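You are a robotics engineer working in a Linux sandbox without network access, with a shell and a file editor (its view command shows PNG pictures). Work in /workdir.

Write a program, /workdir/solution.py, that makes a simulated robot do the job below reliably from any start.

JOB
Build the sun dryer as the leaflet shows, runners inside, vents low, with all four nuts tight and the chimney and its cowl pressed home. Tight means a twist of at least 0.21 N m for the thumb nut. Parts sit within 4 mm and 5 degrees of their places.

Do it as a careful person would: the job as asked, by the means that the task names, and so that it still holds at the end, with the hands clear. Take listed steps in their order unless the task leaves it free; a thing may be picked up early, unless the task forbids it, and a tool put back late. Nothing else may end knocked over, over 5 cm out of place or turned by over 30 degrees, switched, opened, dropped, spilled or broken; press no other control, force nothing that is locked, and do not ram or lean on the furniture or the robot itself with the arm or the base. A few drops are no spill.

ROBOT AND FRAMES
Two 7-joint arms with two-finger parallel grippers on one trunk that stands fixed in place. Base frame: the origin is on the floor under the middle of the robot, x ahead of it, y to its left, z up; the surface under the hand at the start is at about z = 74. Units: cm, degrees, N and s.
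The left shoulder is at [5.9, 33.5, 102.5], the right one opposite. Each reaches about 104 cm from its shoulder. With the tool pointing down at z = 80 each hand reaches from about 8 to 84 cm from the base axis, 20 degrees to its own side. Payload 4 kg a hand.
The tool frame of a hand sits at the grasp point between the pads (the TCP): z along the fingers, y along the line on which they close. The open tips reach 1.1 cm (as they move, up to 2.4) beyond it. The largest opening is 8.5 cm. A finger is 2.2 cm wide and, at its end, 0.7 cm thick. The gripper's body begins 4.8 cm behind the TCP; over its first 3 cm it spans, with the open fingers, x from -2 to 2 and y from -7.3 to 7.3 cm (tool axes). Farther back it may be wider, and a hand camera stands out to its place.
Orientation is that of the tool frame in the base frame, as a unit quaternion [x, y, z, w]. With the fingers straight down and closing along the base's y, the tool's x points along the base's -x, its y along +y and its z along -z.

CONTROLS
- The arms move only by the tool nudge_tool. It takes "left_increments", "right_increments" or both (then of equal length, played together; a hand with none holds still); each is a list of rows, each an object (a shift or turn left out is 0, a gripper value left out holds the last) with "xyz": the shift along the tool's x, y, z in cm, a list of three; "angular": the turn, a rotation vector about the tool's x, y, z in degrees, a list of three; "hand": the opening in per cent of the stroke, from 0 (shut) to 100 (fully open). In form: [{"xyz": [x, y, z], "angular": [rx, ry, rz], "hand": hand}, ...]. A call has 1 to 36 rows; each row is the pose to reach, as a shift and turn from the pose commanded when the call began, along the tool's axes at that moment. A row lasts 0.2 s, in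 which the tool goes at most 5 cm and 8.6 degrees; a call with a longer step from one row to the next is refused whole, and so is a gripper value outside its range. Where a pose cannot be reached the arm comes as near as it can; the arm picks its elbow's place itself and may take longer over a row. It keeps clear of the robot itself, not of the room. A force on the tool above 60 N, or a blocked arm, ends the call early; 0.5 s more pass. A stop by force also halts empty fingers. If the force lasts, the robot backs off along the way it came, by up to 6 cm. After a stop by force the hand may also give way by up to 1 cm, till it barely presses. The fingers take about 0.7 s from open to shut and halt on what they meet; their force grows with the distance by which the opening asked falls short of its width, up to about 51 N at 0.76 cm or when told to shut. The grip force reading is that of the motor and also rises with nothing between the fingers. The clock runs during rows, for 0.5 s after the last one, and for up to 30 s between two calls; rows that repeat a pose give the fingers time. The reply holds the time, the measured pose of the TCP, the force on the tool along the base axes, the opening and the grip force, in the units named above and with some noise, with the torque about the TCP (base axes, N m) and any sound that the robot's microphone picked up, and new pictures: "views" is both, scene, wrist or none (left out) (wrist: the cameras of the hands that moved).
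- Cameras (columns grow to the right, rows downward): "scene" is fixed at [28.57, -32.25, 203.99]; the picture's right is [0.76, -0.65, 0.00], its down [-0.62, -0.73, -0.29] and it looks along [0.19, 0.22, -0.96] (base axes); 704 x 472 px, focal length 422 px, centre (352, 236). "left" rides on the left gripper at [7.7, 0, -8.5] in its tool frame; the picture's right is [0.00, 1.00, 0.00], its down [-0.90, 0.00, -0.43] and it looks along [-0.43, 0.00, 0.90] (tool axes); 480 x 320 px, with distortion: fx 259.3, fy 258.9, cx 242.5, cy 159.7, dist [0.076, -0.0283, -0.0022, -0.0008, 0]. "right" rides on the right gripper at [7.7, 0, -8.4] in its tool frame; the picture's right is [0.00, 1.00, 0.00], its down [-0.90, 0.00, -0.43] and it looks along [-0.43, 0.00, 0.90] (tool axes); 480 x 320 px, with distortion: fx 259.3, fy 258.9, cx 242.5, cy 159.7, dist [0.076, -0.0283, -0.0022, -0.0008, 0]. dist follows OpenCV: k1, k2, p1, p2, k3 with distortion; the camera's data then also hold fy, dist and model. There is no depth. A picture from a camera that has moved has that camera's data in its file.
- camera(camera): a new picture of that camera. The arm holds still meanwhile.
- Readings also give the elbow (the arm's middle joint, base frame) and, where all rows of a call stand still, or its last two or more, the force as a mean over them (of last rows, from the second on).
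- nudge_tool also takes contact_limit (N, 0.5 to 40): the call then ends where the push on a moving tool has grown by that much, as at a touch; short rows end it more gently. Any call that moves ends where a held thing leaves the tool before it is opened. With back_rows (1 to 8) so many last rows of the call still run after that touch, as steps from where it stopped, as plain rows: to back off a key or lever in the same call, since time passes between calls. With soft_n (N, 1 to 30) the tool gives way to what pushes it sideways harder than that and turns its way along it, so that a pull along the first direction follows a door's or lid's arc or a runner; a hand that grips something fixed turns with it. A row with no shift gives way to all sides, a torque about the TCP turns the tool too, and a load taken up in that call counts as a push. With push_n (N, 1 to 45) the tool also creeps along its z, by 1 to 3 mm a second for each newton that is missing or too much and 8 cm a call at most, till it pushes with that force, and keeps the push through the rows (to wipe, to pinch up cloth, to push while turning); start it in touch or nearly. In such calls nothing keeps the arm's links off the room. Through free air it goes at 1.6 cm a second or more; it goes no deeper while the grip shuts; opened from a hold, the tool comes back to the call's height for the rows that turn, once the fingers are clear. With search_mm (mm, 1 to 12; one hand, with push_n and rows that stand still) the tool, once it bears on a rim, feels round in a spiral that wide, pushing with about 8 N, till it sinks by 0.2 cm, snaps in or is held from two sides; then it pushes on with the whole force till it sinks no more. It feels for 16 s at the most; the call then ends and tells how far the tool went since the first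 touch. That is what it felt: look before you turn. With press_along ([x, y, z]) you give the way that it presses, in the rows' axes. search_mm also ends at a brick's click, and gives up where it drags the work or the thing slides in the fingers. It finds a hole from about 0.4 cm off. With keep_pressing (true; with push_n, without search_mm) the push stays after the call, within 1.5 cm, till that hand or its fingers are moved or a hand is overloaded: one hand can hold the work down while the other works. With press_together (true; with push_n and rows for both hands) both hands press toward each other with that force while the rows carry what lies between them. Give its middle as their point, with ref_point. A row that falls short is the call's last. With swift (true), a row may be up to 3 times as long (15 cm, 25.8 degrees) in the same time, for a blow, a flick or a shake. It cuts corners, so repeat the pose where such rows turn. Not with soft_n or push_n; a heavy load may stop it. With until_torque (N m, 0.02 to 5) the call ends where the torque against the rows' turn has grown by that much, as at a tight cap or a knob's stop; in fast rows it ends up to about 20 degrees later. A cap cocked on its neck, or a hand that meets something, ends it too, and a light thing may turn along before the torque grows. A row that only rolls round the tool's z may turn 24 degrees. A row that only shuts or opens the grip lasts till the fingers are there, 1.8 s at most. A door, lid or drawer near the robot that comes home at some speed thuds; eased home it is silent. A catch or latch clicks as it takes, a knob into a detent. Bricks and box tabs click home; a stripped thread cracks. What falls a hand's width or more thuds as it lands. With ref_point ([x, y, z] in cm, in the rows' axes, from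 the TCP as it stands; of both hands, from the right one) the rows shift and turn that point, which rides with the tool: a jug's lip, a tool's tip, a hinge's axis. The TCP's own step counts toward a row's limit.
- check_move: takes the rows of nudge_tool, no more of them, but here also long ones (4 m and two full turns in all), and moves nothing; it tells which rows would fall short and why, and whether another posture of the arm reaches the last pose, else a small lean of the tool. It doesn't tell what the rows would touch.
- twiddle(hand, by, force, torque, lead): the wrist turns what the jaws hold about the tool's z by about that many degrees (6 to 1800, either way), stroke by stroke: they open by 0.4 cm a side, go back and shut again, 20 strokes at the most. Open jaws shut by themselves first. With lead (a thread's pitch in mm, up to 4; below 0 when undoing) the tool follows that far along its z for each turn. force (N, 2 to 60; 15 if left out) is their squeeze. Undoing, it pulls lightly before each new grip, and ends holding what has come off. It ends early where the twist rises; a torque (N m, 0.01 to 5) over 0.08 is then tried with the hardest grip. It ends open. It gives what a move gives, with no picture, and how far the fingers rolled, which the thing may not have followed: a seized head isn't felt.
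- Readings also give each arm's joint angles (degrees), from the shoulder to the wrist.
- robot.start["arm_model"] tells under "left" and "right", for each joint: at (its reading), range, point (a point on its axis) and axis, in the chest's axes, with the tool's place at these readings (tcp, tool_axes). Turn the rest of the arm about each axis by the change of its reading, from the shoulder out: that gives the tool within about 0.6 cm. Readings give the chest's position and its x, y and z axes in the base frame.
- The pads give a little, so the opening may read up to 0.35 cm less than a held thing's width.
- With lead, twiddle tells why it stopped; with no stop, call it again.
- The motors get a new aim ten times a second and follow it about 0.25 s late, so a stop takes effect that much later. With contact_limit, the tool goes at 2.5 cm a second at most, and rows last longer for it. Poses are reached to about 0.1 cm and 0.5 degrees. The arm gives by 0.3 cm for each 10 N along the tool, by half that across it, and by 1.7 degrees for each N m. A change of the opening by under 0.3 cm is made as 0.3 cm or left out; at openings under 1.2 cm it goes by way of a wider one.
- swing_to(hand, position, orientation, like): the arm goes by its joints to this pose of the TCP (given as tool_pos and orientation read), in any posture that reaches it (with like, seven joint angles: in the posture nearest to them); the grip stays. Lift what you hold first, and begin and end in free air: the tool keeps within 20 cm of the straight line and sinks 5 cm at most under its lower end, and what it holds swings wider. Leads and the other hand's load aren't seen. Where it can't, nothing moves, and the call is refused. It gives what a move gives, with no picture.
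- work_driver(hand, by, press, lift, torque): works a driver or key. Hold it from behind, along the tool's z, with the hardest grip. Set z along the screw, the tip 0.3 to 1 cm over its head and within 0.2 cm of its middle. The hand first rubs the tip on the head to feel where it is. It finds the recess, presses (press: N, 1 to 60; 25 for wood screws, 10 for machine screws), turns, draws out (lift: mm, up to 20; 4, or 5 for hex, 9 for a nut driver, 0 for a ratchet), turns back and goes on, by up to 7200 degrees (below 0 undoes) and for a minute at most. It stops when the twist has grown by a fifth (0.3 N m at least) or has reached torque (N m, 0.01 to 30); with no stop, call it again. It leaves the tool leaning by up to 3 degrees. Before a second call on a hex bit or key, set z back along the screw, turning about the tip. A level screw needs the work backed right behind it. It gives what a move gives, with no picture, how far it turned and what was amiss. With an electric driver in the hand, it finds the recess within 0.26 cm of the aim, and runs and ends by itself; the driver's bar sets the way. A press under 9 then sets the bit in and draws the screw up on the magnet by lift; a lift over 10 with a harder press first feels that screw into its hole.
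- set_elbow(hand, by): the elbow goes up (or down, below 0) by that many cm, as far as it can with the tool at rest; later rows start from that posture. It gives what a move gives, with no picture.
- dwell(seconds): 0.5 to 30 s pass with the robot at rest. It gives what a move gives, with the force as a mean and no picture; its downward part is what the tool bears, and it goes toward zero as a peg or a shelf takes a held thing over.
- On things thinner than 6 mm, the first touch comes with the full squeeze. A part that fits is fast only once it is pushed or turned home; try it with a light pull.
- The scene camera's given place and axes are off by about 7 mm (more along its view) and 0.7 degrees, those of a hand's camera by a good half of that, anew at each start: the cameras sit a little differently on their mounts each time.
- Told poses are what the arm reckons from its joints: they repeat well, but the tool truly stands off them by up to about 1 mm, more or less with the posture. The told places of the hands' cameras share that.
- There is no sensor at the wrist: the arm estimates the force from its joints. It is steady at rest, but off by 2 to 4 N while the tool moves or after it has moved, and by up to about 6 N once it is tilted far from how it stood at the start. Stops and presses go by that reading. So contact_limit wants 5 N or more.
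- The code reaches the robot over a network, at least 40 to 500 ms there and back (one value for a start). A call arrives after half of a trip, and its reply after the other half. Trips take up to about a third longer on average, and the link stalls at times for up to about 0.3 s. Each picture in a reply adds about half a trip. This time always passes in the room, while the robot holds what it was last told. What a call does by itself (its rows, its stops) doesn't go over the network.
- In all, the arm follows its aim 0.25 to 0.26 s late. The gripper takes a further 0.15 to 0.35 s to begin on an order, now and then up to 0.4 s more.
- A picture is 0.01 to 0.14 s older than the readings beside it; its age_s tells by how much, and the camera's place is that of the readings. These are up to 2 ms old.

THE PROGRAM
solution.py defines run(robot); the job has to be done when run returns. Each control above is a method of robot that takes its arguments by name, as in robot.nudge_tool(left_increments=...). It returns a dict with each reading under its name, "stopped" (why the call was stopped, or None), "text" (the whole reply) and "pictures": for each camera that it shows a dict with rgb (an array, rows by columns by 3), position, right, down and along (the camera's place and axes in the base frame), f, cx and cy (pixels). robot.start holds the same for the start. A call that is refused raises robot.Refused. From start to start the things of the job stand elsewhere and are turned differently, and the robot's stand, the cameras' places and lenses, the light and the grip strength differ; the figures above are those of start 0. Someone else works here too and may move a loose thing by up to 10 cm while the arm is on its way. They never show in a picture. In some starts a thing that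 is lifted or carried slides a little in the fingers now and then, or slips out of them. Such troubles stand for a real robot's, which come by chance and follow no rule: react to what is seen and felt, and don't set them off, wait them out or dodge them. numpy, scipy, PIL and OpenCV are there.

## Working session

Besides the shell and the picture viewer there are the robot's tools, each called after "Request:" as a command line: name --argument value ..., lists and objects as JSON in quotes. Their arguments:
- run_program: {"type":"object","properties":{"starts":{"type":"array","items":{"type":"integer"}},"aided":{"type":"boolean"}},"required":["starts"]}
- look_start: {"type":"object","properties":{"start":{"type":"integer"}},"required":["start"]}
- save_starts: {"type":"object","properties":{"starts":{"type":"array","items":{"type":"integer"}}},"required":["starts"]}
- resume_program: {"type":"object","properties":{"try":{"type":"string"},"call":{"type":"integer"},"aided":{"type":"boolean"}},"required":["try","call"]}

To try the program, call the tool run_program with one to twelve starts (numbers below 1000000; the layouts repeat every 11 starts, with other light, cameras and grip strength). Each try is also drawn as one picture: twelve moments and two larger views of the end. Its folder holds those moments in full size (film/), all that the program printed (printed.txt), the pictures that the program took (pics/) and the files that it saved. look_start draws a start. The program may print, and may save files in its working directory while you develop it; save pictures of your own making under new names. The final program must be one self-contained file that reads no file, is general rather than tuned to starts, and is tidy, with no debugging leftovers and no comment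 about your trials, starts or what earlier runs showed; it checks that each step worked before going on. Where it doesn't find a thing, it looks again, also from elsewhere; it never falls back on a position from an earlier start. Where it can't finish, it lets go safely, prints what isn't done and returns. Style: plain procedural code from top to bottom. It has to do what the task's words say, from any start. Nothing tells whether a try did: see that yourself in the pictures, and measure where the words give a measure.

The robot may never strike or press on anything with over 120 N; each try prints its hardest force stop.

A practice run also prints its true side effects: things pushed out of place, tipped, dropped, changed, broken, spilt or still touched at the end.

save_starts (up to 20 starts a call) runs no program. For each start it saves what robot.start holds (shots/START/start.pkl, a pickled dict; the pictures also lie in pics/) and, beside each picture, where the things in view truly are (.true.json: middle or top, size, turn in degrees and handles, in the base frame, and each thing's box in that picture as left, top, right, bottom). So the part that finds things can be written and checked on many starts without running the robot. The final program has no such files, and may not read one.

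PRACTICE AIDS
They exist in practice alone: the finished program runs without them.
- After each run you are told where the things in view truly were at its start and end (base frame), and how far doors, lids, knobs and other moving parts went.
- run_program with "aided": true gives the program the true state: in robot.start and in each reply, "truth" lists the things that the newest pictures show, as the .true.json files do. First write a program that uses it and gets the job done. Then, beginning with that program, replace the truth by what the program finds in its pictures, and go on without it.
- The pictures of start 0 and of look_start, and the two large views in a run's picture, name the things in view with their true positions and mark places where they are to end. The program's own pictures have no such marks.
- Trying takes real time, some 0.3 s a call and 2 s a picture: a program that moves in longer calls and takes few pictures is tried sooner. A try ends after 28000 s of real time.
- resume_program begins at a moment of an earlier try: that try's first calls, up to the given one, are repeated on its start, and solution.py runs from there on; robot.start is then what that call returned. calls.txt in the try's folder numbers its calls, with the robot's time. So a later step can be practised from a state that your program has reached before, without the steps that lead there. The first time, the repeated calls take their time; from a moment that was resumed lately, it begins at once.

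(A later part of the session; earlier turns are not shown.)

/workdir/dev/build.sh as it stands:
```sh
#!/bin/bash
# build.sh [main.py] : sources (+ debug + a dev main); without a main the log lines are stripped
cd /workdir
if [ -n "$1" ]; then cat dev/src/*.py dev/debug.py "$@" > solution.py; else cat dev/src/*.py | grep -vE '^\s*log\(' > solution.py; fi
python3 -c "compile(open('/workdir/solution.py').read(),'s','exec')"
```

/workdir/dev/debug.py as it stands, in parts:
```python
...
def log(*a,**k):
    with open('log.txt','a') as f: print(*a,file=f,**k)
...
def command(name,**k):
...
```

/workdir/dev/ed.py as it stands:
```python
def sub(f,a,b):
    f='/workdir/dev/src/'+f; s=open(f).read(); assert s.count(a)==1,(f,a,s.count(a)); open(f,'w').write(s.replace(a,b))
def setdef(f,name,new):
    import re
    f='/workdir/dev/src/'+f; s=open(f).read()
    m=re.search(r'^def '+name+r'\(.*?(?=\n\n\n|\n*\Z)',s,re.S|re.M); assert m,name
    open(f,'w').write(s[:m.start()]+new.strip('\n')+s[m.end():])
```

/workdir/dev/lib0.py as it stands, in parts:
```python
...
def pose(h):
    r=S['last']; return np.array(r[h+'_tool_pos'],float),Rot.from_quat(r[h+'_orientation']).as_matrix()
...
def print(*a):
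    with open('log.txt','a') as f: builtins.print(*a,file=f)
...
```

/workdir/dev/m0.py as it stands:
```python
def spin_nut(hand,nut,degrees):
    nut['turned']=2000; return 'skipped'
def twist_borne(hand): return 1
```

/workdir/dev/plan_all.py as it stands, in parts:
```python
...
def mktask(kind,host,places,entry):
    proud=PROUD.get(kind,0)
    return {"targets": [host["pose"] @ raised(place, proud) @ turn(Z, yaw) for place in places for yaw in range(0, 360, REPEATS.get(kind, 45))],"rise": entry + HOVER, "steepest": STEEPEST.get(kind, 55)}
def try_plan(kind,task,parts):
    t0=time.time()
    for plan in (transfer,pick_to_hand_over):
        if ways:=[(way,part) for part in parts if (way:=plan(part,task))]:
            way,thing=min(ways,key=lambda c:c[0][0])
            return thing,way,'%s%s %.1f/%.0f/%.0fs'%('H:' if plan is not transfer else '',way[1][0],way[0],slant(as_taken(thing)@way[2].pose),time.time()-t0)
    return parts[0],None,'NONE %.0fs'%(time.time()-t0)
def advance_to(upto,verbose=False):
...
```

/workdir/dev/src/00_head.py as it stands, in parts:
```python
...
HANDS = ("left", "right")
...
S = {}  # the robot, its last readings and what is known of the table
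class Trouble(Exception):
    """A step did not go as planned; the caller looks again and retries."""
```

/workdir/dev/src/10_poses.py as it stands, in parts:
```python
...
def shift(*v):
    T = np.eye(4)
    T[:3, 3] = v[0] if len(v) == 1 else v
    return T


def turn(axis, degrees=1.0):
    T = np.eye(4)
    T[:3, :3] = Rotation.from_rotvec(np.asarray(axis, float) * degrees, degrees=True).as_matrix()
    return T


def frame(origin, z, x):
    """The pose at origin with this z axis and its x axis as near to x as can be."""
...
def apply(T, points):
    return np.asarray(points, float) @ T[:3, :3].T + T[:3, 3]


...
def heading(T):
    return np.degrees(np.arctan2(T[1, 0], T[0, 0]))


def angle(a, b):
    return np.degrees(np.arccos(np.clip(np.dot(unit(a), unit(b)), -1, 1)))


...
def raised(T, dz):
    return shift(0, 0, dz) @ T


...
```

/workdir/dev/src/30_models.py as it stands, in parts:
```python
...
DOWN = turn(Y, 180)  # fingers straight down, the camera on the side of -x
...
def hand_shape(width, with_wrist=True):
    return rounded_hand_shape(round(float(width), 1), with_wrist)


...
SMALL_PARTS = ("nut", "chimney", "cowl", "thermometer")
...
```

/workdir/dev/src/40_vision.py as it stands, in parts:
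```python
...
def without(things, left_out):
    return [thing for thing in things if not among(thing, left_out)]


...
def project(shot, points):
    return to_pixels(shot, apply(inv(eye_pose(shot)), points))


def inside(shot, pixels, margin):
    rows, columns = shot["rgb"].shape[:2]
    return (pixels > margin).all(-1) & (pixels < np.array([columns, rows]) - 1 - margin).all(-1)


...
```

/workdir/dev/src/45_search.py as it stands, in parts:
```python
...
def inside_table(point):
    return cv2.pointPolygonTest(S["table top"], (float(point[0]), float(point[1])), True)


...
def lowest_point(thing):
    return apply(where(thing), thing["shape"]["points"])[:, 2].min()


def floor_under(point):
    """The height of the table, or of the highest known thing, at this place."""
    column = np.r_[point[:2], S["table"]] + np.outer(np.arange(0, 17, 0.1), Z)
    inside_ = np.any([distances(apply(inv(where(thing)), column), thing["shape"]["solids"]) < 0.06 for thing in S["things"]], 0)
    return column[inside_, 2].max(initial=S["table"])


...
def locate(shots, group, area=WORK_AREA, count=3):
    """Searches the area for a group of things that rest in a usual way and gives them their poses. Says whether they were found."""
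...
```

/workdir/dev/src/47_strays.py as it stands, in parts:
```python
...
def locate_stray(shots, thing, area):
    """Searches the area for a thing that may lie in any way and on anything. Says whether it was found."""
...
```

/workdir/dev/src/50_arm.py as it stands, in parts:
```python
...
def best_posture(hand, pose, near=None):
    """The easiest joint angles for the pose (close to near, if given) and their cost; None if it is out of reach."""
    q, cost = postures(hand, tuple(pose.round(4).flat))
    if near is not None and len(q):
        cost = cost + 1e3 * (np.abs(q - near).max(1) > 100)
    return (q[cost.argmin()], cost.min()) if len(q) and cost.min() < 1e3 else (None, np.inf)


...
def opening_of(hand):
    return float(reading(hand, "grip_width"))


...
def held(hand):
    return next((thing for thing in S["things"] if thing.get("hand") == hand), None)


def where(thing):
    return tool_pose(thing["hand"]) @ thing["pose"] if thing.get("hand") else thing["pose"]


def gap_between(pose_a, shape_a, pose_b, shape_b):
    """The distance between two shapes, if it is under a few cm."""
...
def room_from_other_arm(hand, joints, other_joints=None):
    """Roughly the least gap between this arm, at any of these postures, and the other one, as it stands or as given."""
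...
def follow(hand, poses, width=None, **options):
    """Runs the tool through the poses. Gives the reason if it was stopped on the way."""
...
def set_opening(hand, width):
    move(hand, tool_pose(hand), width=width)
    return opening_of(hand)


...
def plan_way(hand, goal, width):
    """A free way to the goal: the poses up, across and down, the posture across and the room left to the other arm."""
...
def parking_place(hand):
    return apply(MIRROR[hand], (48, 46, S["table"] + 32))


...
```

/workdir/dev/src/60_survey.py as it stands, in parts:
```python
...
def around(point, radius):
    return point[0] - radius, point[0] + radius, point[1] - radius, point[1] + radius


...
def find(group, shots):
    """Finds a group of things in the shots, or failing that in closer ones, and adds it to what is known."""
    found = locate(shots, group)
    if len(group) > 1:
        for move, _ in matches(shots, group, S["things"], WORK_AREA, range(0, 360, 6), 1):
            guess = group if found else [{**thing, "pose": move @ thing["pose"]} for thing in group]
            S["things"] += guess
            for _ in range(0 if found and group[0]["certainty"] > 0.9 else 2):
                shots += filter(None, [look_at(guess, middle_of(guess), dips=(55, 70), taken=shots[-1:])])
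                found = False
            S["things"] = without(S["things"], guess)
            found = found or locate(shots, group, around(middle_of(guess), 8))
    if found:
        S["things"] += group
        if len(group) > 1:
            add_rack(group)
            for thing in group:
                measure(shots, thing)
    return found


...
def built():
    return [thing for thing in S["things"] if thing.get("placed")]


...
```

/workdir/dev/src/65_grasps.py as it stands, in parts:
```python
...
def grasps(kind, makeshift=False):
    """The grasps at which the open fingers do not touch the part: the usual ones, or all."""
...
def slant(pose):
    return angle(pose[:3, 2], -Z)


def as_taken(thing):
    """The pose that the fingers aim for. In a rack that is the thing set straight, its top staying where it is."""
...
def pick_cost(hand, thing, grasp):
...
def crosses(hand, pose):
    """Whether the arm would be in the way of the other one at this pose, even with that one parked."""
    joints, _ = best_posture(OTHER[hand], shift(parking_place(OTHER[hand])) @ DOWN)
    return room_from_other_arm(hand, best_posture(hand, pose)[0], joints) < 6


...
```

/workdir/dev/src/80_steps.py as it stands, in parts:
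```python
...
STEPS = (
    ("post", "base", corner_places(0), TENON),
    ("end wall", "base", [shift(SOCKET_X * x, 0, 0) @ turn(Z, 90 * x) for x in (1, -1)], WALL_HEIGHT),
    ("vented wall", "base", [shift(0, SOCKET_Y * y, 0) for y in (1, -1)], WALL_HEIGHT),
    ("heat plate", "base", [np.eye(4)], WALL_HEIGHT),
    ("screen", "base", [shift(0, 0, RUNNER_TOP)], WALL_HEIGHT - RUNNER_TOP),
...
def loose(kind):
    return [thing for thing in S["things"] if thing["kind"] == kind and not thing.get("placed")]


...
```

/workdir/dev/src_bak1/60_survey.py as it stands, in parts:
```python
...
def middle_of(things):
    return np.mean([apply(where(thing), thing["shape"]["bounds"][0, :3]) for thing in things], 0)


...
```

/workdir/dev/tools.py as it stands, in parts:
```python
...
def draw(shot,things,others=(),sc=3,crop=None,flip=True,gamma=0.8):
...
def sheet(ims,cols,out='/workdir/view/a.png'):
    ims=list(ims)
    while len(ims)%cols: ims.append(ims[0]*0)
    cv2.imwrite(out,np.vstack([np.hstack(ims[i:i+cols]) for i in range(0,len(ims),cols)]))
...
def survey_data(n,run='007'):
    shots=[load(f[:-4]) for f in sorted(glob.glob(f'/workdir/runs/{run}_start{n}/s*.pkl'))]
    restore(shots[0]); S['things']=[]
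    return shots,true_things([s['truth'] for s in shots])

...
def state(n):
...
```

```bash
cd /workdir && grep -h "PLAN chimney\|PLAN therm\|PLAN cowl" runs/01[78]*/log.txt runs/02*/log.txt; cat > dev/t.py <<'EOF'
from plan_all import *
n,k=8,9
state(n); advance_to(k); kind,hk,places,entry=STEPS[k]; host=next(t for t in built() if t['kind']==hk); task=mktask(kind,host,places,entry); th=loose(kind)[0]
for h in HANDS:
    for g in grasps(kind,True):
        if pick_cost(h,th,g)<np.inf:
            p=as_taken(th)@g.pose; hs=hand_shape(g.opening)
            print(h,'slant %.0f rel %.0f'%(slant(p),angle(g.pose[:3,2],-Z)),p[:3,0].round(1),'table %.2f'%(apply(p,hs['points'])[:,2].min()-74),[(t['kind'],round(float(gp),2)) for t in S['things'] if t is not th and (gp:=gap_between(p,hs,where(t),t['shape']))<0.8])
shots,_=survey_data(8); state(8)
ims=[]
for s in shots:
    px=project(s,np.array([[33,5,75.]]))[0]
    if inside(s,px[None],40)[0]: ims.append(draw(s,[t for t in S['things'] if t['kind'] in('thermometer','block')],S['things'],sc=4,crop=(480,400)))
sheet(ims[:3],3)
n,k=1,8
state(n); advance_to(k); th=loose('chimney')[0]
for g in grasps('chimney'):
    if pick_cost('left',th,g)<np.inf and g.pose[2,3]<4.7:
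        p=as_taken(th)@g.pose; joints,_=best_posture('right', shift(parking_place('right')) @ DOWN)
        print('%.0f %.0f'%(slant(p),angle(g.pose[:3,2],-Z)),'%.1f'%room_from_other_arm('left',best_posture('left',p)[0],joints),end=' | ')
EOF
cd dev; python3 t.py
```

```text
PLAN chimney left 7.5 slant 2 90
PLAN thermometer left 0.7 slant 1 0
PLAN thermometer left 0.6 slant 0 0
PLAN cowl right 0.0 slant 0 0
PLAN chimney left 7.5 slant 2 90
PLAN thermometer left 0.6 slant 1 0
PLAN thermometer left 0.6 slant 0 0
PLAN cowl right 0.0 slant 0 0
PLAN chimney left 5.0 slant 22 70
PLAN thermometer left 0.6 slant 0 0
PLAN cowl left 0.6 slant 10 10
PLAN chimney left 4.6 slant 32 60
PLAN thermometer right 0.7 slant 0 0
PLAN cowl left 1.5 slant 10 10
PLAN chimney right 5.6 slant 42 50
PLAN thermometer right 0.7 slant 0 0
PLAN cowl left 0.4 slant 10 10
PLAN chimney left 4.9 slant 32 60
PLAN chimney left 4.4 slant 42 50
PLAN thermometer right 3.2 slant 47 0
PLAN thermometer right 3.1 slant 47 0
PLAN thermometer left 0.7 slant 0 0
PLAN thermometer left 4.9 slant 17 30
PLAN thermometer left 0.7 slant 0 0
PLAN thermometer left 0.7 slant 0 0
PLAN thermometer left 0.7 slant 0 0
PLAN chimney right 5.4 slant 22 70
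PLAN chimney right 5.2 slant 22 70
PLAN chimney right 4.5 slant 32 60
PLAN thermometer left 1.0 slant 0 0
PLAN cowl right 1.0 slant 10 10
left slant 3 rel 50 [ 0.8 -0.6 -0.1] table 1.68 [('lid', -1.8), ('screen', -0.74), ('post', -0.11), ('vented wall', -1.56), ('block', -0.29), ('nut', 0.23)]
left slant 7 rel 40 [ 0.8 -0.6  0.1] table 1.60 [('lid', -1.8), ('screen', 0.15), ('post', -0.11), ('vented wall', -0.7), ('block', -0.4), ('nut', 0.23)]
left slant 17 rel 30 [ 0.8 -0.6  0.3] table 1.42 [('lid', -0.57), ('post', -0.11), ('vented wall', 0.18), ('block', -0.58), ('nut', 0.23)]
left slant 17 rel 30 [-0.8  0.6 -0.3] table 1.42 [('block', -0.58)]
left slant 7 rel 40 [-0.8  0.6 -0.1] table 1.60 [('lid', 0.58), ('block', -0.4)]
left slant 3 rel 50 [-0.8  0.6  0.1] table 1.68 [('lid', -0.54), ('post', -0.11), ('vented wall', 0.34), ('block', -0.29), ('nut', 0.23)]
left slant 53 rel 100 [ 0.5 -0.3 -0.8] table -0.81 [('base', -0.97), ('lid', -4.46), ('heat plate', 0.09), ('screen', -2.98), ('screen', -2.99), ('post', -1.61), ('end wall', -1.94), ('vented wall', -1.94), ('block', -0.46), ('nut', 0.72)]
left slant 33 rel 80 [ 0.7 -0.5 -0.5] table 1.17 [('lid', -3.13), ('screen', -1.75), ('screen', -1.75), ('post', -1.9), ('end wall', -0.62), ('vented wall', -2.75), ('block', -0.43), ('nut', -1.18)]
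left slant 13 rel 60 [ 0.8 -0.6 -0.2] table 1.49 [('lid', -1.17), ('screen', -0.96), ('screen', -1.65), ('post', -0.21), ('vented wall', -1.23), ('block', -0.34), ('nut', -0.87)]
left slant 13 rel 60 [-0.8  0.6  0.2] table 1.49 [('lid', -1.17), ('screen', 0.55), ('post', -0.21), ('vented wall', -0.67), ('block', -0.34), ('nut', -0.87)]
left slant 33 rel 80 [-0.7  0.5  0.5] table 1.17 [('lid', -3.13), ('screen', -1.26), ('screen', -1.26), ('post', -1.9), ('end wall', -0.62), ('vented wall', -2.75), ('block', -0.43), ('nut', -1.18)]
left slant 53 rel 100 [-0.5  0.3  0.8] table 0.95 [('base', 0.29), ('lid', -4.46), ('heat plate', 0.36), ('screen', -2.98), ('screen', -2.99), ('post', -1.61), ('end wall', -1.94), ('vented wall', -1.94), ('block', -0.46), ('nut', 0.23)]
right slant 3 rel 50 [ 0.8 -0.6 -0.1] table 1.68 [('lid', -1.8), ('screen', -0.74), ('post', -0.11), ('vented wall', -1.56), ('block', -0.29), ('nut', 0.23)]
right slant 7 rel 40 [ 0.8 -0.6  0.1] table 1.60 [('lid', -1.8), ('screen', 0.15), ('post', -0.11), ('vented wall', -0.7), ('block', -0.4), ('nut', 0.23)]
right slant 17 rel 30 [ 0.8 -0.6  0.3] table 1.42 [('lid', -0.57), ('post', -0.11), ('vented wall', 0.18), ('block', -0.58), ('nut', 0.23)]
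right slant 27 rel 20 [ 0.7 -0.5  0.5] table 1.26 [('lid', 0.32), ('block', -0.74)]
right slant 37 rel 10 [ 0.7 -0.5  0.6] table 1.12 [('block', -0.88)]
right slant 47 rel 0 [ 0.6 -0.4  0.7] table 1.01 [('nut stand', 0.76), ('block', -0.87)]
right slant 47 rel 0 [-0.6  0.4 -0.7] table 0.60 [('nut stand', 0.76), ('block', -0.87)]
right slant 37 rel 10 [-0.7  0.5 -0.6] table 1.12 [('block', -0.88)]
right slant 27 rel 20 [-0.7  0.5 -0.5] table 1.26 [('block', -0.74)]
right slant 17 rel 30 [-0.8  0.6 -0.3] table 1.42 [('block', -0.58)]
right slant 7 rel 40 [-0.8  0.6 -0.1] table 1.60 [('lid', 0.58), ('block', -0.4)]
right slant 3 rel 50 [-0.8  0.6  0.1] table 1.68 [('lid', -0.54), ('post', -0.11), ('vented wall', 0.34), ('block', -0.29), ('nut', 0.23)]
right slant 53 rel 100 [ 0.5 -0.3 -0.8] table -0.81 [('base', -0.97), ('lid', -4.46), ('heat plate', 0.09), ('screen', -2.98), ('screen', -2.99), ('post', -1.61), ('end wall', -1.94), ('vented wall', -1.94), ('block', -0.46), ('nut', 0.72)]
right slant 33 rel 80 [ 0.7 -0.5 -0.5] table 1.17 [('lid', -3.13), ('screen', -1.75), ('screen', -1.75), ('post', -1.9), ('end wall', -0.62), ('vented wall', -2.75), ('block', -0.43), ('nut', -1.18)]
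right slant 13 rel 60 [ 0.8 -0.6 -0.2] table 1.49 [('lid', -1.17), ('screen', -0.96), ('screen', -1.65), ('post', -0.21), ('vented wall', -1.23), ('block', -0.34), ('nut', -0.87)]
right slant 13 rel 60 [-0.8  0.6  0.2] table 1.49 [('lid', -1.17), ('screen', 0.55), ('post', -0.21), ('vented wall', -0.67), ('block', -0.34), ('nut', -0.87)]
right slant 33 rel 80 [-0.7  0.5  0.5] table 1.17 [('lid', -3.13), ('screen', -1.26), ('screen', -1.26), ('post', -1.9), ('end wall', -0.62), ('vented wall', -2.75), ('block', -0.43), ('nut', -1.18)]
right slant 53 rel 100 [-0.5  0.3  0.8] table 0.95 [('base', 0.29), ('lid', -4.46), ('heat plate', 0.36), ('screen', -2.98), ('screen', -2.99), ('post', -1.61), ('end wall', -1.94), ('vented wall', -1.94), ('block', -0.46), ('nut', 0.23)]
8 100 13.3 | 8 100 13.2 | 2 90 9.3 | 2 90 9.2 | 12 80 4.3 | 12 80 4.0 | 22 70 0.4 | 22 70 0.1 | 32 60 -1.3 | 32 60 -1.3 | 22 70 0.4 | 22 70 0.1 | 12 80 4.3 | 12 80 4.0 | 2 90 9.3 | 2 90 9.2 | 8 100 13.3 | 8 100 13.2 | 
```

View /workdir/view/a.png

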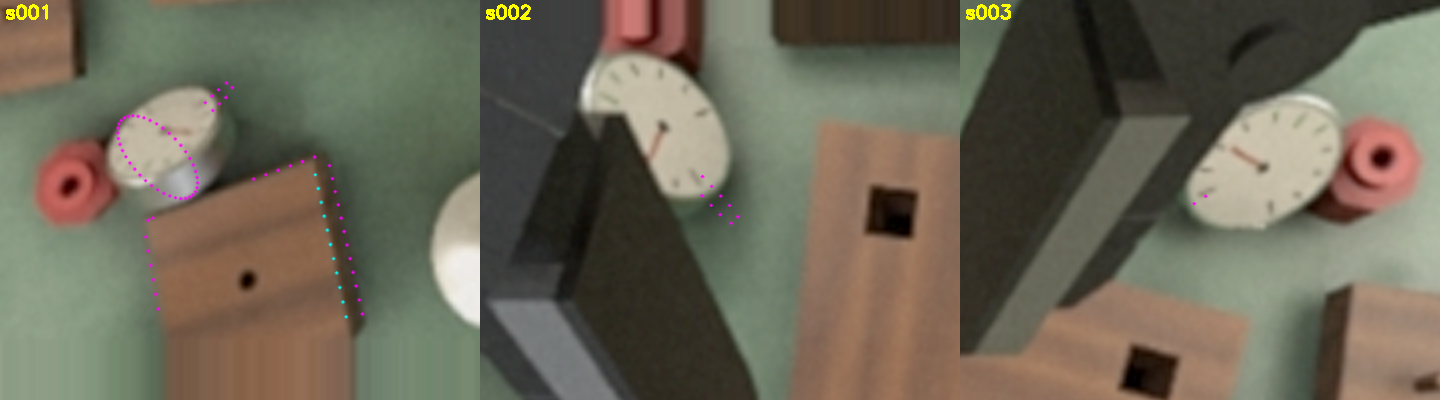

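```bash
cd /workdir && grep -h -A8 '"thermometer"' shots/8/pics/*.true.json | tr -d ' \n' | cut -c1-300; echo; cat > dev/t.py <<'EOF'
from plan_all import *
n,k=8,9
shots,truth=survey_data(8); state(8)
th=loose('thermometer')[0]; print(th['seen'],th['certainty'],[t for s in shots for t in s['truth'] if t['name']=='thermometer'][:1])
print(locate_stray(shots,th,around((34,6),8)), th['pose'].round(2), heading(frame(0*Z,Z,th['pose'][:3,2])))
ims=[]
for s in shots:
    px=project(s,np.array([[33,5,75.]]))[0]
    if inside(s,px[None],20)[0]: ims.append(draw(s,[t for t in S['things'] if t['kind'] in('thermometer',)],S['things'],sc=4,crop=(300,260)))
sheet(ims[:8],4)
advance_to(k); kind,hk,places,entry=STEPS[k]; host=next(t for t in built() if t['kind']==hk); task=mktask(kind,host,places,entry)
print(try_plan(kind,task,[th])[2])
for h in HANDS:
    for g in grasps(kind,True):
        if pick_cost(h,th,g)<np.inf and angle(g.pose[:3,2],-Z)<45:
            p=as_taken(th)@g.pose; hs=hand_shape(g.opening)
            print(h,'slant %.0f rel %.0f'%(slant(p),angle(g.pose[:3,2],-Z)),p[:3,0].round(1),'table %.2f'%(apply(p,hs['points'])[:,2].min()-74),[(t['kind'],round(float(gp),2)) for t in S['things'] if t is not th and (gp:=gap_between(p,hs,where(t),t['shape']))<0.3])
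EOF
cd dev; python3 t.py | head -50
```

```text
{"time_s":0.0,"things":[{"name":"dryerbase","centre":[50.9,-6.4,75.2],"size":[31.0,23.0,2.4],"yaw":-87.0,"tilt":0,"foot_top_z":[74.0,76.4],"box":[-9,-5,170,175]},{"name":"cornerpost","centre":[45.6,-28.5,82.4],"size":[2.4,2.4,15.0],"yaw":-88.0,"tilt":0,"foot_top_z":[74.9,89.9]},{"name":"cornerpost",

0.44221105527638194 0.7650244171595454 [{'name': 'thermometer', 'centre': [33.1, 7.1, 75.2], 'size': [4.0, 4.0, 3.4], 'yaw': 97.0, 'tilt': 47, 'foot_top_z': [72.4, 78.1]}]
stray thermometer 14 0.8 ['0.88/146/47', '0.86/143/47', '0.52/43/180', '0.53/40/47', '0.58/33/90'] [31.93   6.788 74.019] 26
True [[ 0.66 -0.25  0.71 31.93]
 [ 0.17  0.97  0.18  6.79]
 [-0.73 -0.    0.68 74.02]
 [ 0.    0.    0.    1.  ]] 14.361860604174279
H:r 0.7/13/31s
left slant 59 rel 40 [-0.6  0.6 -0.4] table -1.54 [('nut stand', -1.07)]
left slant 54 rel 30 [-0.6  0.7 -0.3] table -1.20 [('nut stand', -1.01)]
left slant 50 rel 20 [-0.5  0.8 -0.2] table -1.09 [('base', -0.11), ('post', -0.76), ('end wall', 0.25), ('nut stand', -0.57)]
left slant 48 rel 10 [-0.4  0.9 -0.1] table -0.98 [('base', -0.83), ('lid', -0.01), ('screen', -0.62), ('screen', -0.62), ('post', -0.87), ('end wall', -0.49), ('vented wall', -0.16), ('nut stand', 0.1)]
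left slant 47 rel 0 [-0.2  1.  -0. ] table -0.88 [('base', -1.3), ('lid', -2.41), ('screen', -1.42), ('screen', -1.42), ('post', -1.72), ('end wall', -1.0), ('vented wall', -0.55)]
left slant 48 rel 10 [-0.1  1.   0.1] table -0.97 [('base', -1.3), ('lid', -3.52), ('screen', -1.98), ('screen', -2.33), ('post', -2.26), ('end wall', -2.88), ('vented wall', -1.22), ('nut', 0.18)]
left slant 50 rel 20 [0.  1.  0.2] table -1.09 [('base', -0.85), ('lid', -3.59), ('heat plate', -0.1), ('screen', -2.94), ('screen', -3.08), ('post', -2.12), ('end wall', -2.58), ('vented wall', -1.56), ('nut', 0.27)]
left slant 54 rel 30 [0.1 0.9 0.3] table -1.20 [('base', -1.0), ('lid', -3.77), ('heat plate', -1.3), ('screen', -2.91), ('screen', -3.04), ('post', -1.93), ('end wall', -2.08), ('vented wall', -1.88)]
left slant 59 rel 40 [0.3 0.9 0.4] table -1.53 [('base', -1.0), ('lid', -4.28), ('heat plate', -1.46), ('screen', -2.96), ('screen', -2.96), ('post', -1.54), ('end wall', -1.01), ('vented wall', -1.86)]
left slant 31 rel 40 [-0.9  0.3 -0. ] table -0.19 [('nut stand', 0.18)]
left slant 32 rel 30 [-0.9  0.4  0.1] table -0.27 [('post', 0.2), ('nut stand', -0.0)]
left slant 35 rel 20 [-0.8  0.5  0.3] table -0.42 [('lid', 0.21), ('post', -0.31), ('end wall', -0.13), ('nut stand', -0.3)]
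left slant 41 rel 10 [-0.8  0.5  0.4] table -0.56 [('lid', -0.69), ('screen', -0.34), ('screen', 0.07), ('post', -1.0), ('end wall', -0.26), ('vented wall', 0.26), ('nut stand', -0.35)]
left slant 47 rel 0 [-0.6  0.6  0.5] table -0.68 [('base', 0.2), ('lid', -2.41), ('screen', -0.75), ('screen', -0.33), ('post', -1.81), ('end wall', -1.0), ('vented wall', -0.67), ('nut stand', -0.6)]
left slant 55 rel 10 [-0.5  0.6  0.6] table -0.77 [('base', -0.23), ('lid', -4.29), ('screen', -1.47), ('screen', -2.1), ('post', -1.88), ('post', -0.52), ('end wall', -2.85), ('vented wall', -1.7), ('nut stand', -0.43), ('nut', -2.16)]
left slant 63 rel 20 [-0.4  0.6  0.7] table -0.87 [('base', -0.97), ('lid', -4.46), ('heat plate', -0.52), ('screen', -3.25), ('screen', -4.38), ('post', -1.75), ('post', -4.26), ('end wall', -4.64), ('vented wall', -3.25), ('vented wall', -1.95), ('nut stand', -0.5), ('nut', -4.57)]
left slant 7 rel 40 [-1.  -0.2  0.1] table 1.47 [('lid', -1.01), ('post', -0.41), ('nut', 0.08)]
left slant 17 rel 30 [-0.9 -0.2  0.3] table 1.29 [('lid', -2.24), ('post', -1.37), ('nut', -1.54)]
left slant 27 rel 20 [-0.9 -0.2  0.5] table 1.13 [('lid', -2.93), ('post', -2.5), ('end wall', -0.93), ('vented wall', -0.45), ('nut', -1.84)]
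left slant 37 rel 10 [-0.8 -0.2  0.6] table 0.99 [('lid', -2.5), ('screen', -0.44), ('screen', -0.44), ('post', -2.04), ('end wall', -1.26), ('vented wall', -1.21), ('nut', -1.01)]
left slant 47 rel 0 [-0.7 -0.2  0.7] table 0.87 [('lid', -2.41), ('screen', -0.83), ('screen', -0.37), ('post', -1.72), ('end wall', -1.39), ('vented wall', -1.87), ('nut', -0.39)]
left slant 57 rel 10 [-0.5 -0.1  0.8] table 0.79 [('base', -0.41), ('lid', -1.72), ('screen', -1.87), ('screen', -0.08), ('post', -1.79), ('end wall', -1.68), ('vented wall', -1.72), ('nut', -0.34)]
left slant 67 rel 20 [-0.4 -0.1  0.9] table 0.00 [('base', -0.77), ('lid', -2.16), ('heat plate', -0.09), ('screen', -0.8), ('screen', -0.25), ('post', -1.89), ('post', 0.26), ('end wall', -1.81), ('vented wall', -1.51), ('nut stand', 0.2), ('nut', -0.3)]
left slant 77 rel 30 [-0.2 -0.1  1. ] table -1.94 [('base', -1.17), ('lid', -1.02), ('heat plate', -0.98), ('screen', 0.04), ('screen', -0.08), ('post', -1.68), ('post', 0.26), ('end wall', -1.55), ('vented wall', -1.34), ('nut stand', -0.79)]
left slant 31 rel 40 [-0.7 -0.7 -0. ] table -0.19 [('base', -0.82), ('lid', -2.83), ('screen', -0.27), ('screen', -0.9), ('post', -1.24), ('end wall', -1.27), ('vented wall', -1.76), ('nut', -0.47)]
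left slant 32 rel 30 [-0.6 -0.8  0.1] table -0.26 [('base', -0.8), ('lid', -3.05), ('screen', -0.61), ('screen', -1.37), ('post', -2.91), ('end wall', -1.39), ('vented wall', -2.97), ('nut', -1.77)]
left slant 35 rel 20 [-0.5 -0.8  0.3] table -0.42 [('base', -0.93), ('lid', -2.3), ('heat plate', -0.05), ('screen', -1.43), ('screen', -2.84), ('post', -3.09), ('end wall', -3.1), ('vented wall', -2.92), ('nut', -1.77)]
left slant 41 rel 10 [-0.4 -0.8  0.4] table -0.55 [('base', -0.97), ('lid', -2.73), ('heat plate', -0.22), ('screen', -1.57), ('screen', -1.9), ('post', -3.22), ('end wall', -2.37), ('vented wall', -1.86), ('nut', -1.16)]
left slant 47 rel 0 [-0.3 -0.8  0.5] table -0.67 [('base', -0.98), ('lid', -2.41), ('heat plate', -0.22), ('screen', -0.98), ('screen', -0.91), ('post', -1.77), ('end wall', -1.66), ('vented wall', -1.76), ('nut', -0.46)]
left slant 55 rel 10 [-0.2 -0.8  0.6] table -0.77 [('base', -0.99), ('lid', -1.99), ('heat plate', -0.22), ('screen', 0.29), ('screen', -0.91), ('post', -1.65), ('end wall', -1.74), ('vented wall', -1.76), ('nut', -0.91)]
left slant 63 rel 20 [-0.  -0.7  0.7] table -0.87 [('base', -1.29), ('lid', -1.72), ('heat plate', -0.12), ('screen', -0.91), ('post', -1.64), ('end wall', -1.76), ('vented wall', -1.01), ('nut stand', -0.49), ('nut', -0.41)]
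left slant 71 rel 30 [ 0.1 -0.6  0.8] table -1.54 [('base', -1.55), ('lid', -0.79), ('screen', -0.38), ('post', -0.94), ('end wall', -0.28), ('vented wall', 0.26), ('nut stand', -0.58)]
left slant 79 rel 40 [ 0.2 -0.5  0.8] table -2.35 [('base', -1.38), ('post', -0.73), ('nut stand', -1.7)]
left slant 59 rel 40 [-0.3 -0.9 -0.4] table -1.53 [('base', -1.0), ('lid', -4.28), ('heat plate', -1.46), ('screen', -2.96), ('screen', -2.96), ('post', -1.54), ('end wall', -0.72), ('vented wall', -1.86)]
left slant 54 rel 30 [-0.1 -0.9 -0.3] table -1.20 [('base', -1.0), ('lid', -3.77), ('heat plate', -1.3), ('screen', -2.91), ('screen', -3.04), ('post', -1.93), ('end wall', -1.3), ('vented wall', -1.88)]
left slant 50 rel 20 [-0.  -1.  -0.2] table -1.09 [('base', -0.85), ('lid', -3.59), ('heat plate', -0.1), ('screen', -2.94), ('screen', -3.08), ('post', -2.12), ('end wall', -2.58), ('vented wall', -1.56)]
left slant 48 rel 10 [ 0.1 -1.  -0.1] table -0.97 [('base', -1.3), ('lid', -3.52), ('screen', -1.98), ('screen', -2.33), ('post', -2.26), ('end wall', -2.88), ('vented wall', -1.22), ('nut', 0.18)]
left slant 47 rel 0 [ 0.2 -1.   0. ] table -0.88 [('base', -1.3), ('lid', -2.41), ('screen', -1.77), ('screen', -2.08), ('post', -1.72), ('end wall', -1.55), ('vented wall', -0.55), ('nut', 0.21)]
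left slant 48 rel 10 [ 0.4 -0.9  0.1] table -0.98 [('base', -0.83), ('lid', -2.03), ('screen', -1.59), ('screen', -1.62), ('post', -1.06), ('end wall', -1.41), ('vented wall', -0.56), ('nut stand', 0.1)]
left slant 50 rel 20 [ 0.5 -0.8  0.2] table -1.09 [('base', -0.11), ('lid', -0.52), ('screen', -0.89), ('screen', -1.31), ('post', -0.98), ('end wall', -0.59), ('vented wall', -0.08), ('nut stand', -0.57)]
left slant 54 rel 30 [ 0.6 -0.7  0.3] table -1.20 [('lid', -0.58), ('screen', -0.26), ('screen', -0.54), ('post', -0.4), ('end wall', -0.22), ('nut stand', -1.01)]
left slant 59 rel 40 [ 0.6 -0.6  0.4] table -1.54 [('nut stand', -1.07)]
left slant 63 rel 20 [ 0.4 -0.6 -0.7] table -2.32 [('base', -0.99), ('lid', -4.46), ('heat plate', -0.97), ('screen', -3.25), ('screen', -4.38), ('post', -1.75), ('post', -4.26), ('end wall', -4.64), ('vented wall', -3.25), ('vented wall', -1.95), ('nut stand', -0.5), ('nut', -4.57)]
```

View /workdir/view/a.png

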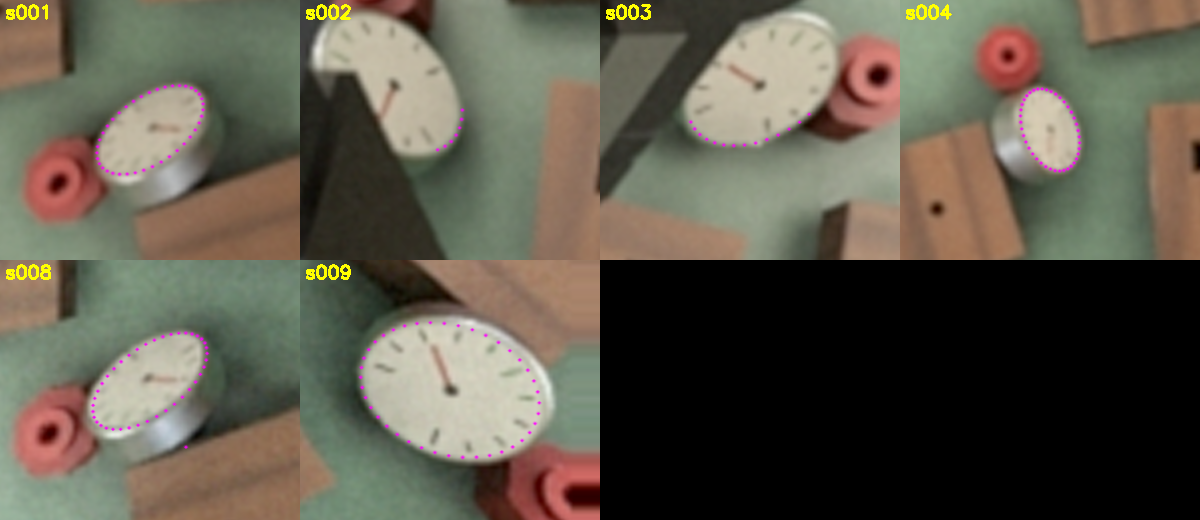

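```bash
cd /workdir && cat > dev/e1.py <<'EOF'
exec(open('/workdir/dev/ed.py').read())
sub('60_survey.py','''    found = locate(shots, group)
    if len(group) > 1:''','''    found = locate(shots, group)
    if found and group[0]["kind"] in SMALL_PARTS and group[0]["seen"] < 0.6:
        locate_stray(shots, group[0], around(middle_of(group), 8))
    if len(group) > 1:''')
sub('65_grasps.py','[0], joints) < 6','[0], joints) < 4')
EOF
python3 dev/e1.py; cat > dev/drops.py <<'EOF'
from plan_all import *
rng=np.random.default_rng(int(sys.argv[1]))
LAYS={'post':(0,[turn(Y,90)]),'end wall':(1,[turn(X,90),turn(X,-82)]),'vented wall':(2,[turn(X,90)]),'nut':(7,[turn(Y,90),turn(Y,180)]),'chimney':(8,[turn(Y,92),turn(Y,180),turn(Y,0)]),
 'thermometer':(9,[turn(Y,47),turn(Y,90),turn(Y,180)]),'cowl':(10,[turn(Y,63),turn(Y,90),turn(Y,155)])}
for kind in sys.argv[2].split(','):
  k,lays=LAYS[kind]
  for lay in lays:
    out=[]
    for rep in range(int(sys.argv[3])):
        n=rng.choice([0,1,2,3,4,5,7,9]); state(n); advance_to(k); _,hk,places,entry=STEPS[k]; host=next(t for t in built() if t['kind']==hk); task=mktask(kind,host,places,entry)
        th=loose(kind)[0]; home=th['pose'][:3,3]; S['things']=without(S['things'],[th]); th.pop('rack',None); th['stray']=True
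        for i in range(400):
            p=home+(host['pose'][:3,3]-home)*rng.uniform(0,1.1)+rng.normal(size=3)*(4+i/20)
            th['pose']=shift(p[0],p[1],0)@turn(Z,rng.uniform(0,360))@lay@shift(-th['shape']['bounds'][0,:3])
            fl=floor_under(p); th['pose']=raised(th['pose'],fl-lowest_point(th)+0.02)
            if inside_table(p)>3 and (fl<78 or 'wall' not in kind) and min(gap_between(raised(th['pose'],0.1),th['shape'],o['pose'],o['shape']) for o in S['things'])>0: break
        S['things'].append(th)
        out.append('L%d(%.0f,%.0f,%.0f) '%(n,p[0],p[1],fl-74)+try_plan(kind,task,[th])[2])
    print(kind,round(angle(lay[:3,2],Z)),' | '.join(out),flush=True)
EOF
cd dev; (timeout 560 python3 drops.py 1 'post,end wall,vented wall' 5 > /tmp/a.txt 2>&1 &) ; timeout 560 python3 drops.py 1 thermometer,cowl,chimney,nut 4 > /tmp/b.txt 2>&1; cat /tmp/a.txt /tmp/b.txt | cut -c1-400
```

```text
post 90 L3(51,-18,2) l 6.9/30/1s | L4(51,-15,2) l 7.1/10/1s | L7(57,-21,2) H:r 1.0/0/6s | L4(47,-14,2) l 7.0/10/1s | L7(55,-21,2) H:r 1.0/0/5s
end wall 90 L9(48,-22,2) H:r 1.0/0/3s | L9(54,-21,2) H:r 1.0/0/1s | L9(53,-20,2) H:r 1.0/0/1s | L4(53,-18,2) H:l 1.0/0/2s | L3(51,-18,2) H:r 1.0/0/2s
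end wall 82 L1(54,-15,2) r 8.5/42/2s | L4(58,-13,2) H:r 10.4/50/6s | L1(46,-10,2) r 9.1/42/1s | L5(53,-13,2) NONE 8s | L9(52,-22,2) H:l 7.5/50/3s
vented wall 90 L2(68,-22,3) H:r 1.4/20/2s | L5(71,-18,3) H:r 1.0/0/1s | L0(73,-3,3) H:l 2.3/20/3s | L7(74,-7,3) r 10.9/50/0s | L7(71,-2,3) H:r 2.4/0/4s
thermometer 47 L3(52,-19,14) NONE 18s | L4(37,-8,0) l 4.4/47/2s | L9(41,-30,14) l 5.4/17/0s | L1(57,-6,14) r 3.3/37/1s
thermometer 90 L7(44,1,14) H:r 1.5/30/8s | L3(39,-33,0) NONE 12s | L0(43,1,14) H:r 1.5/30/7s | L5(45,-18,15) l 9.1/60/1s
thermometer 180 L1(34,-11,0) H:l 1.2/0/13s | L2(34,-17,0) H:l 2.7/20/8s | L3(36,-14,0) H:l 2.7/20/7s | L7(37,3,0) NONE 15s
cowl 63 L1(47,-14,14) NONE 25s | L9(28,-37,0) r 4.0/43/0s | L7(26,-8,0) r 5.1/43/1s | L4(39,-21,15) l 3.4/43/0s
cowl 90 L0(44,-17,14) r 7.4/70/0s | L9(37,-40,3) H:r 1.5/30/4s | L4(45,-20,14) H:l 2.0/10/362s | L5(33,-27,0) H:l 0.6/10/2s
cowl 155 L1(45,-5,14) H:l 0.8/5/26s | L3(33,-32,0) H:l 0.5/5/1s | L2(48,-27,15) H:r 0.5/5/1s | L4(40,-24,15) H:l 0.5/5/1s
chimney 92 L5(50,-38,0) r 5.5/22/2s | L4(29,-7,2) l 4.3/32/1s | L0(49,-20,15) l 4.3/32/1s | L2(41,-28,17) r 4.2/32/0s
```

```bash
cd /workdir && cat > dev/m3.py <<'EOF'
# stress: let go of parts on the way (dev only)
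DROPS={}
def _layout():
    B=[(49.2,-9.9),(51.4,-8.7),(50,-15),(49.8,-14.2),(50,-15.01),(55,-13.4),(49.3,-15.3),(50.3,-9.4),(51,-6.4),(45.2,-19.5),(55.6,-20.7)]
    C=[(42,-35.4),(32.7,-23.9),(31,-44.4),(30.6,-11.9),(34.8,-10.2),(45.4,-41),(32,-30.1),(31,-19.7),(32.7,-16.6),(24,-29.4),(37.2,-47.2)]
    if 'L' not in S:
        c=next(t for t in S['things'] if t['kind']=='chimney')['pose'][:2,3]
        S['L']=int(np.argmin(np.linalg.norm(np.array(B)-S['base']['pose'][:2,3],axis=1)+np.linalg.norm(np.array(C)-c,axis=1)))
    return S['L']
_travel=travel
def travel(hand,goal,width=None,make_way=True):
    t=held(hand)
    if t and _tb.extract_stack()[-2].name=='install':
        todo=DROPS.get(_layout(),{})
        if t['kind'] in todo:
            share=todo.pop(t['kind']); plan=plan_way(hand,goal,opening_of(hand))
            if plan and plan[2]>4:
                way=sum(plan[0],[]); follow(hand,way[:max(1,int(len(way)*share))]); log('DEVDROP',t['kind'],where(t)[:3,3])
                set_opening(hand,t['width']+1); command('dwell',seconds=0.5); set_opening(hand,0); raise Trouble('dev drop')
            todo[t['kind']]=share
    return _travel(hand,goal,width,make_way)
EOF
cat > dev/d.py <<'EOF'
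DROPS.update({5:{'post':0.6,'screen':0.5,'nut':0.6,'cowl':0.5},6:{'end wall':0.5,'lid':0.6,'thermometer':0.5},1:{'vented wall':0.3,'heat plate':0.7,'chimney':0.8}})
EOF
dev/build.sh dev/m0.py dev/m3.py dev/d.py
```

```text
(no output)
```

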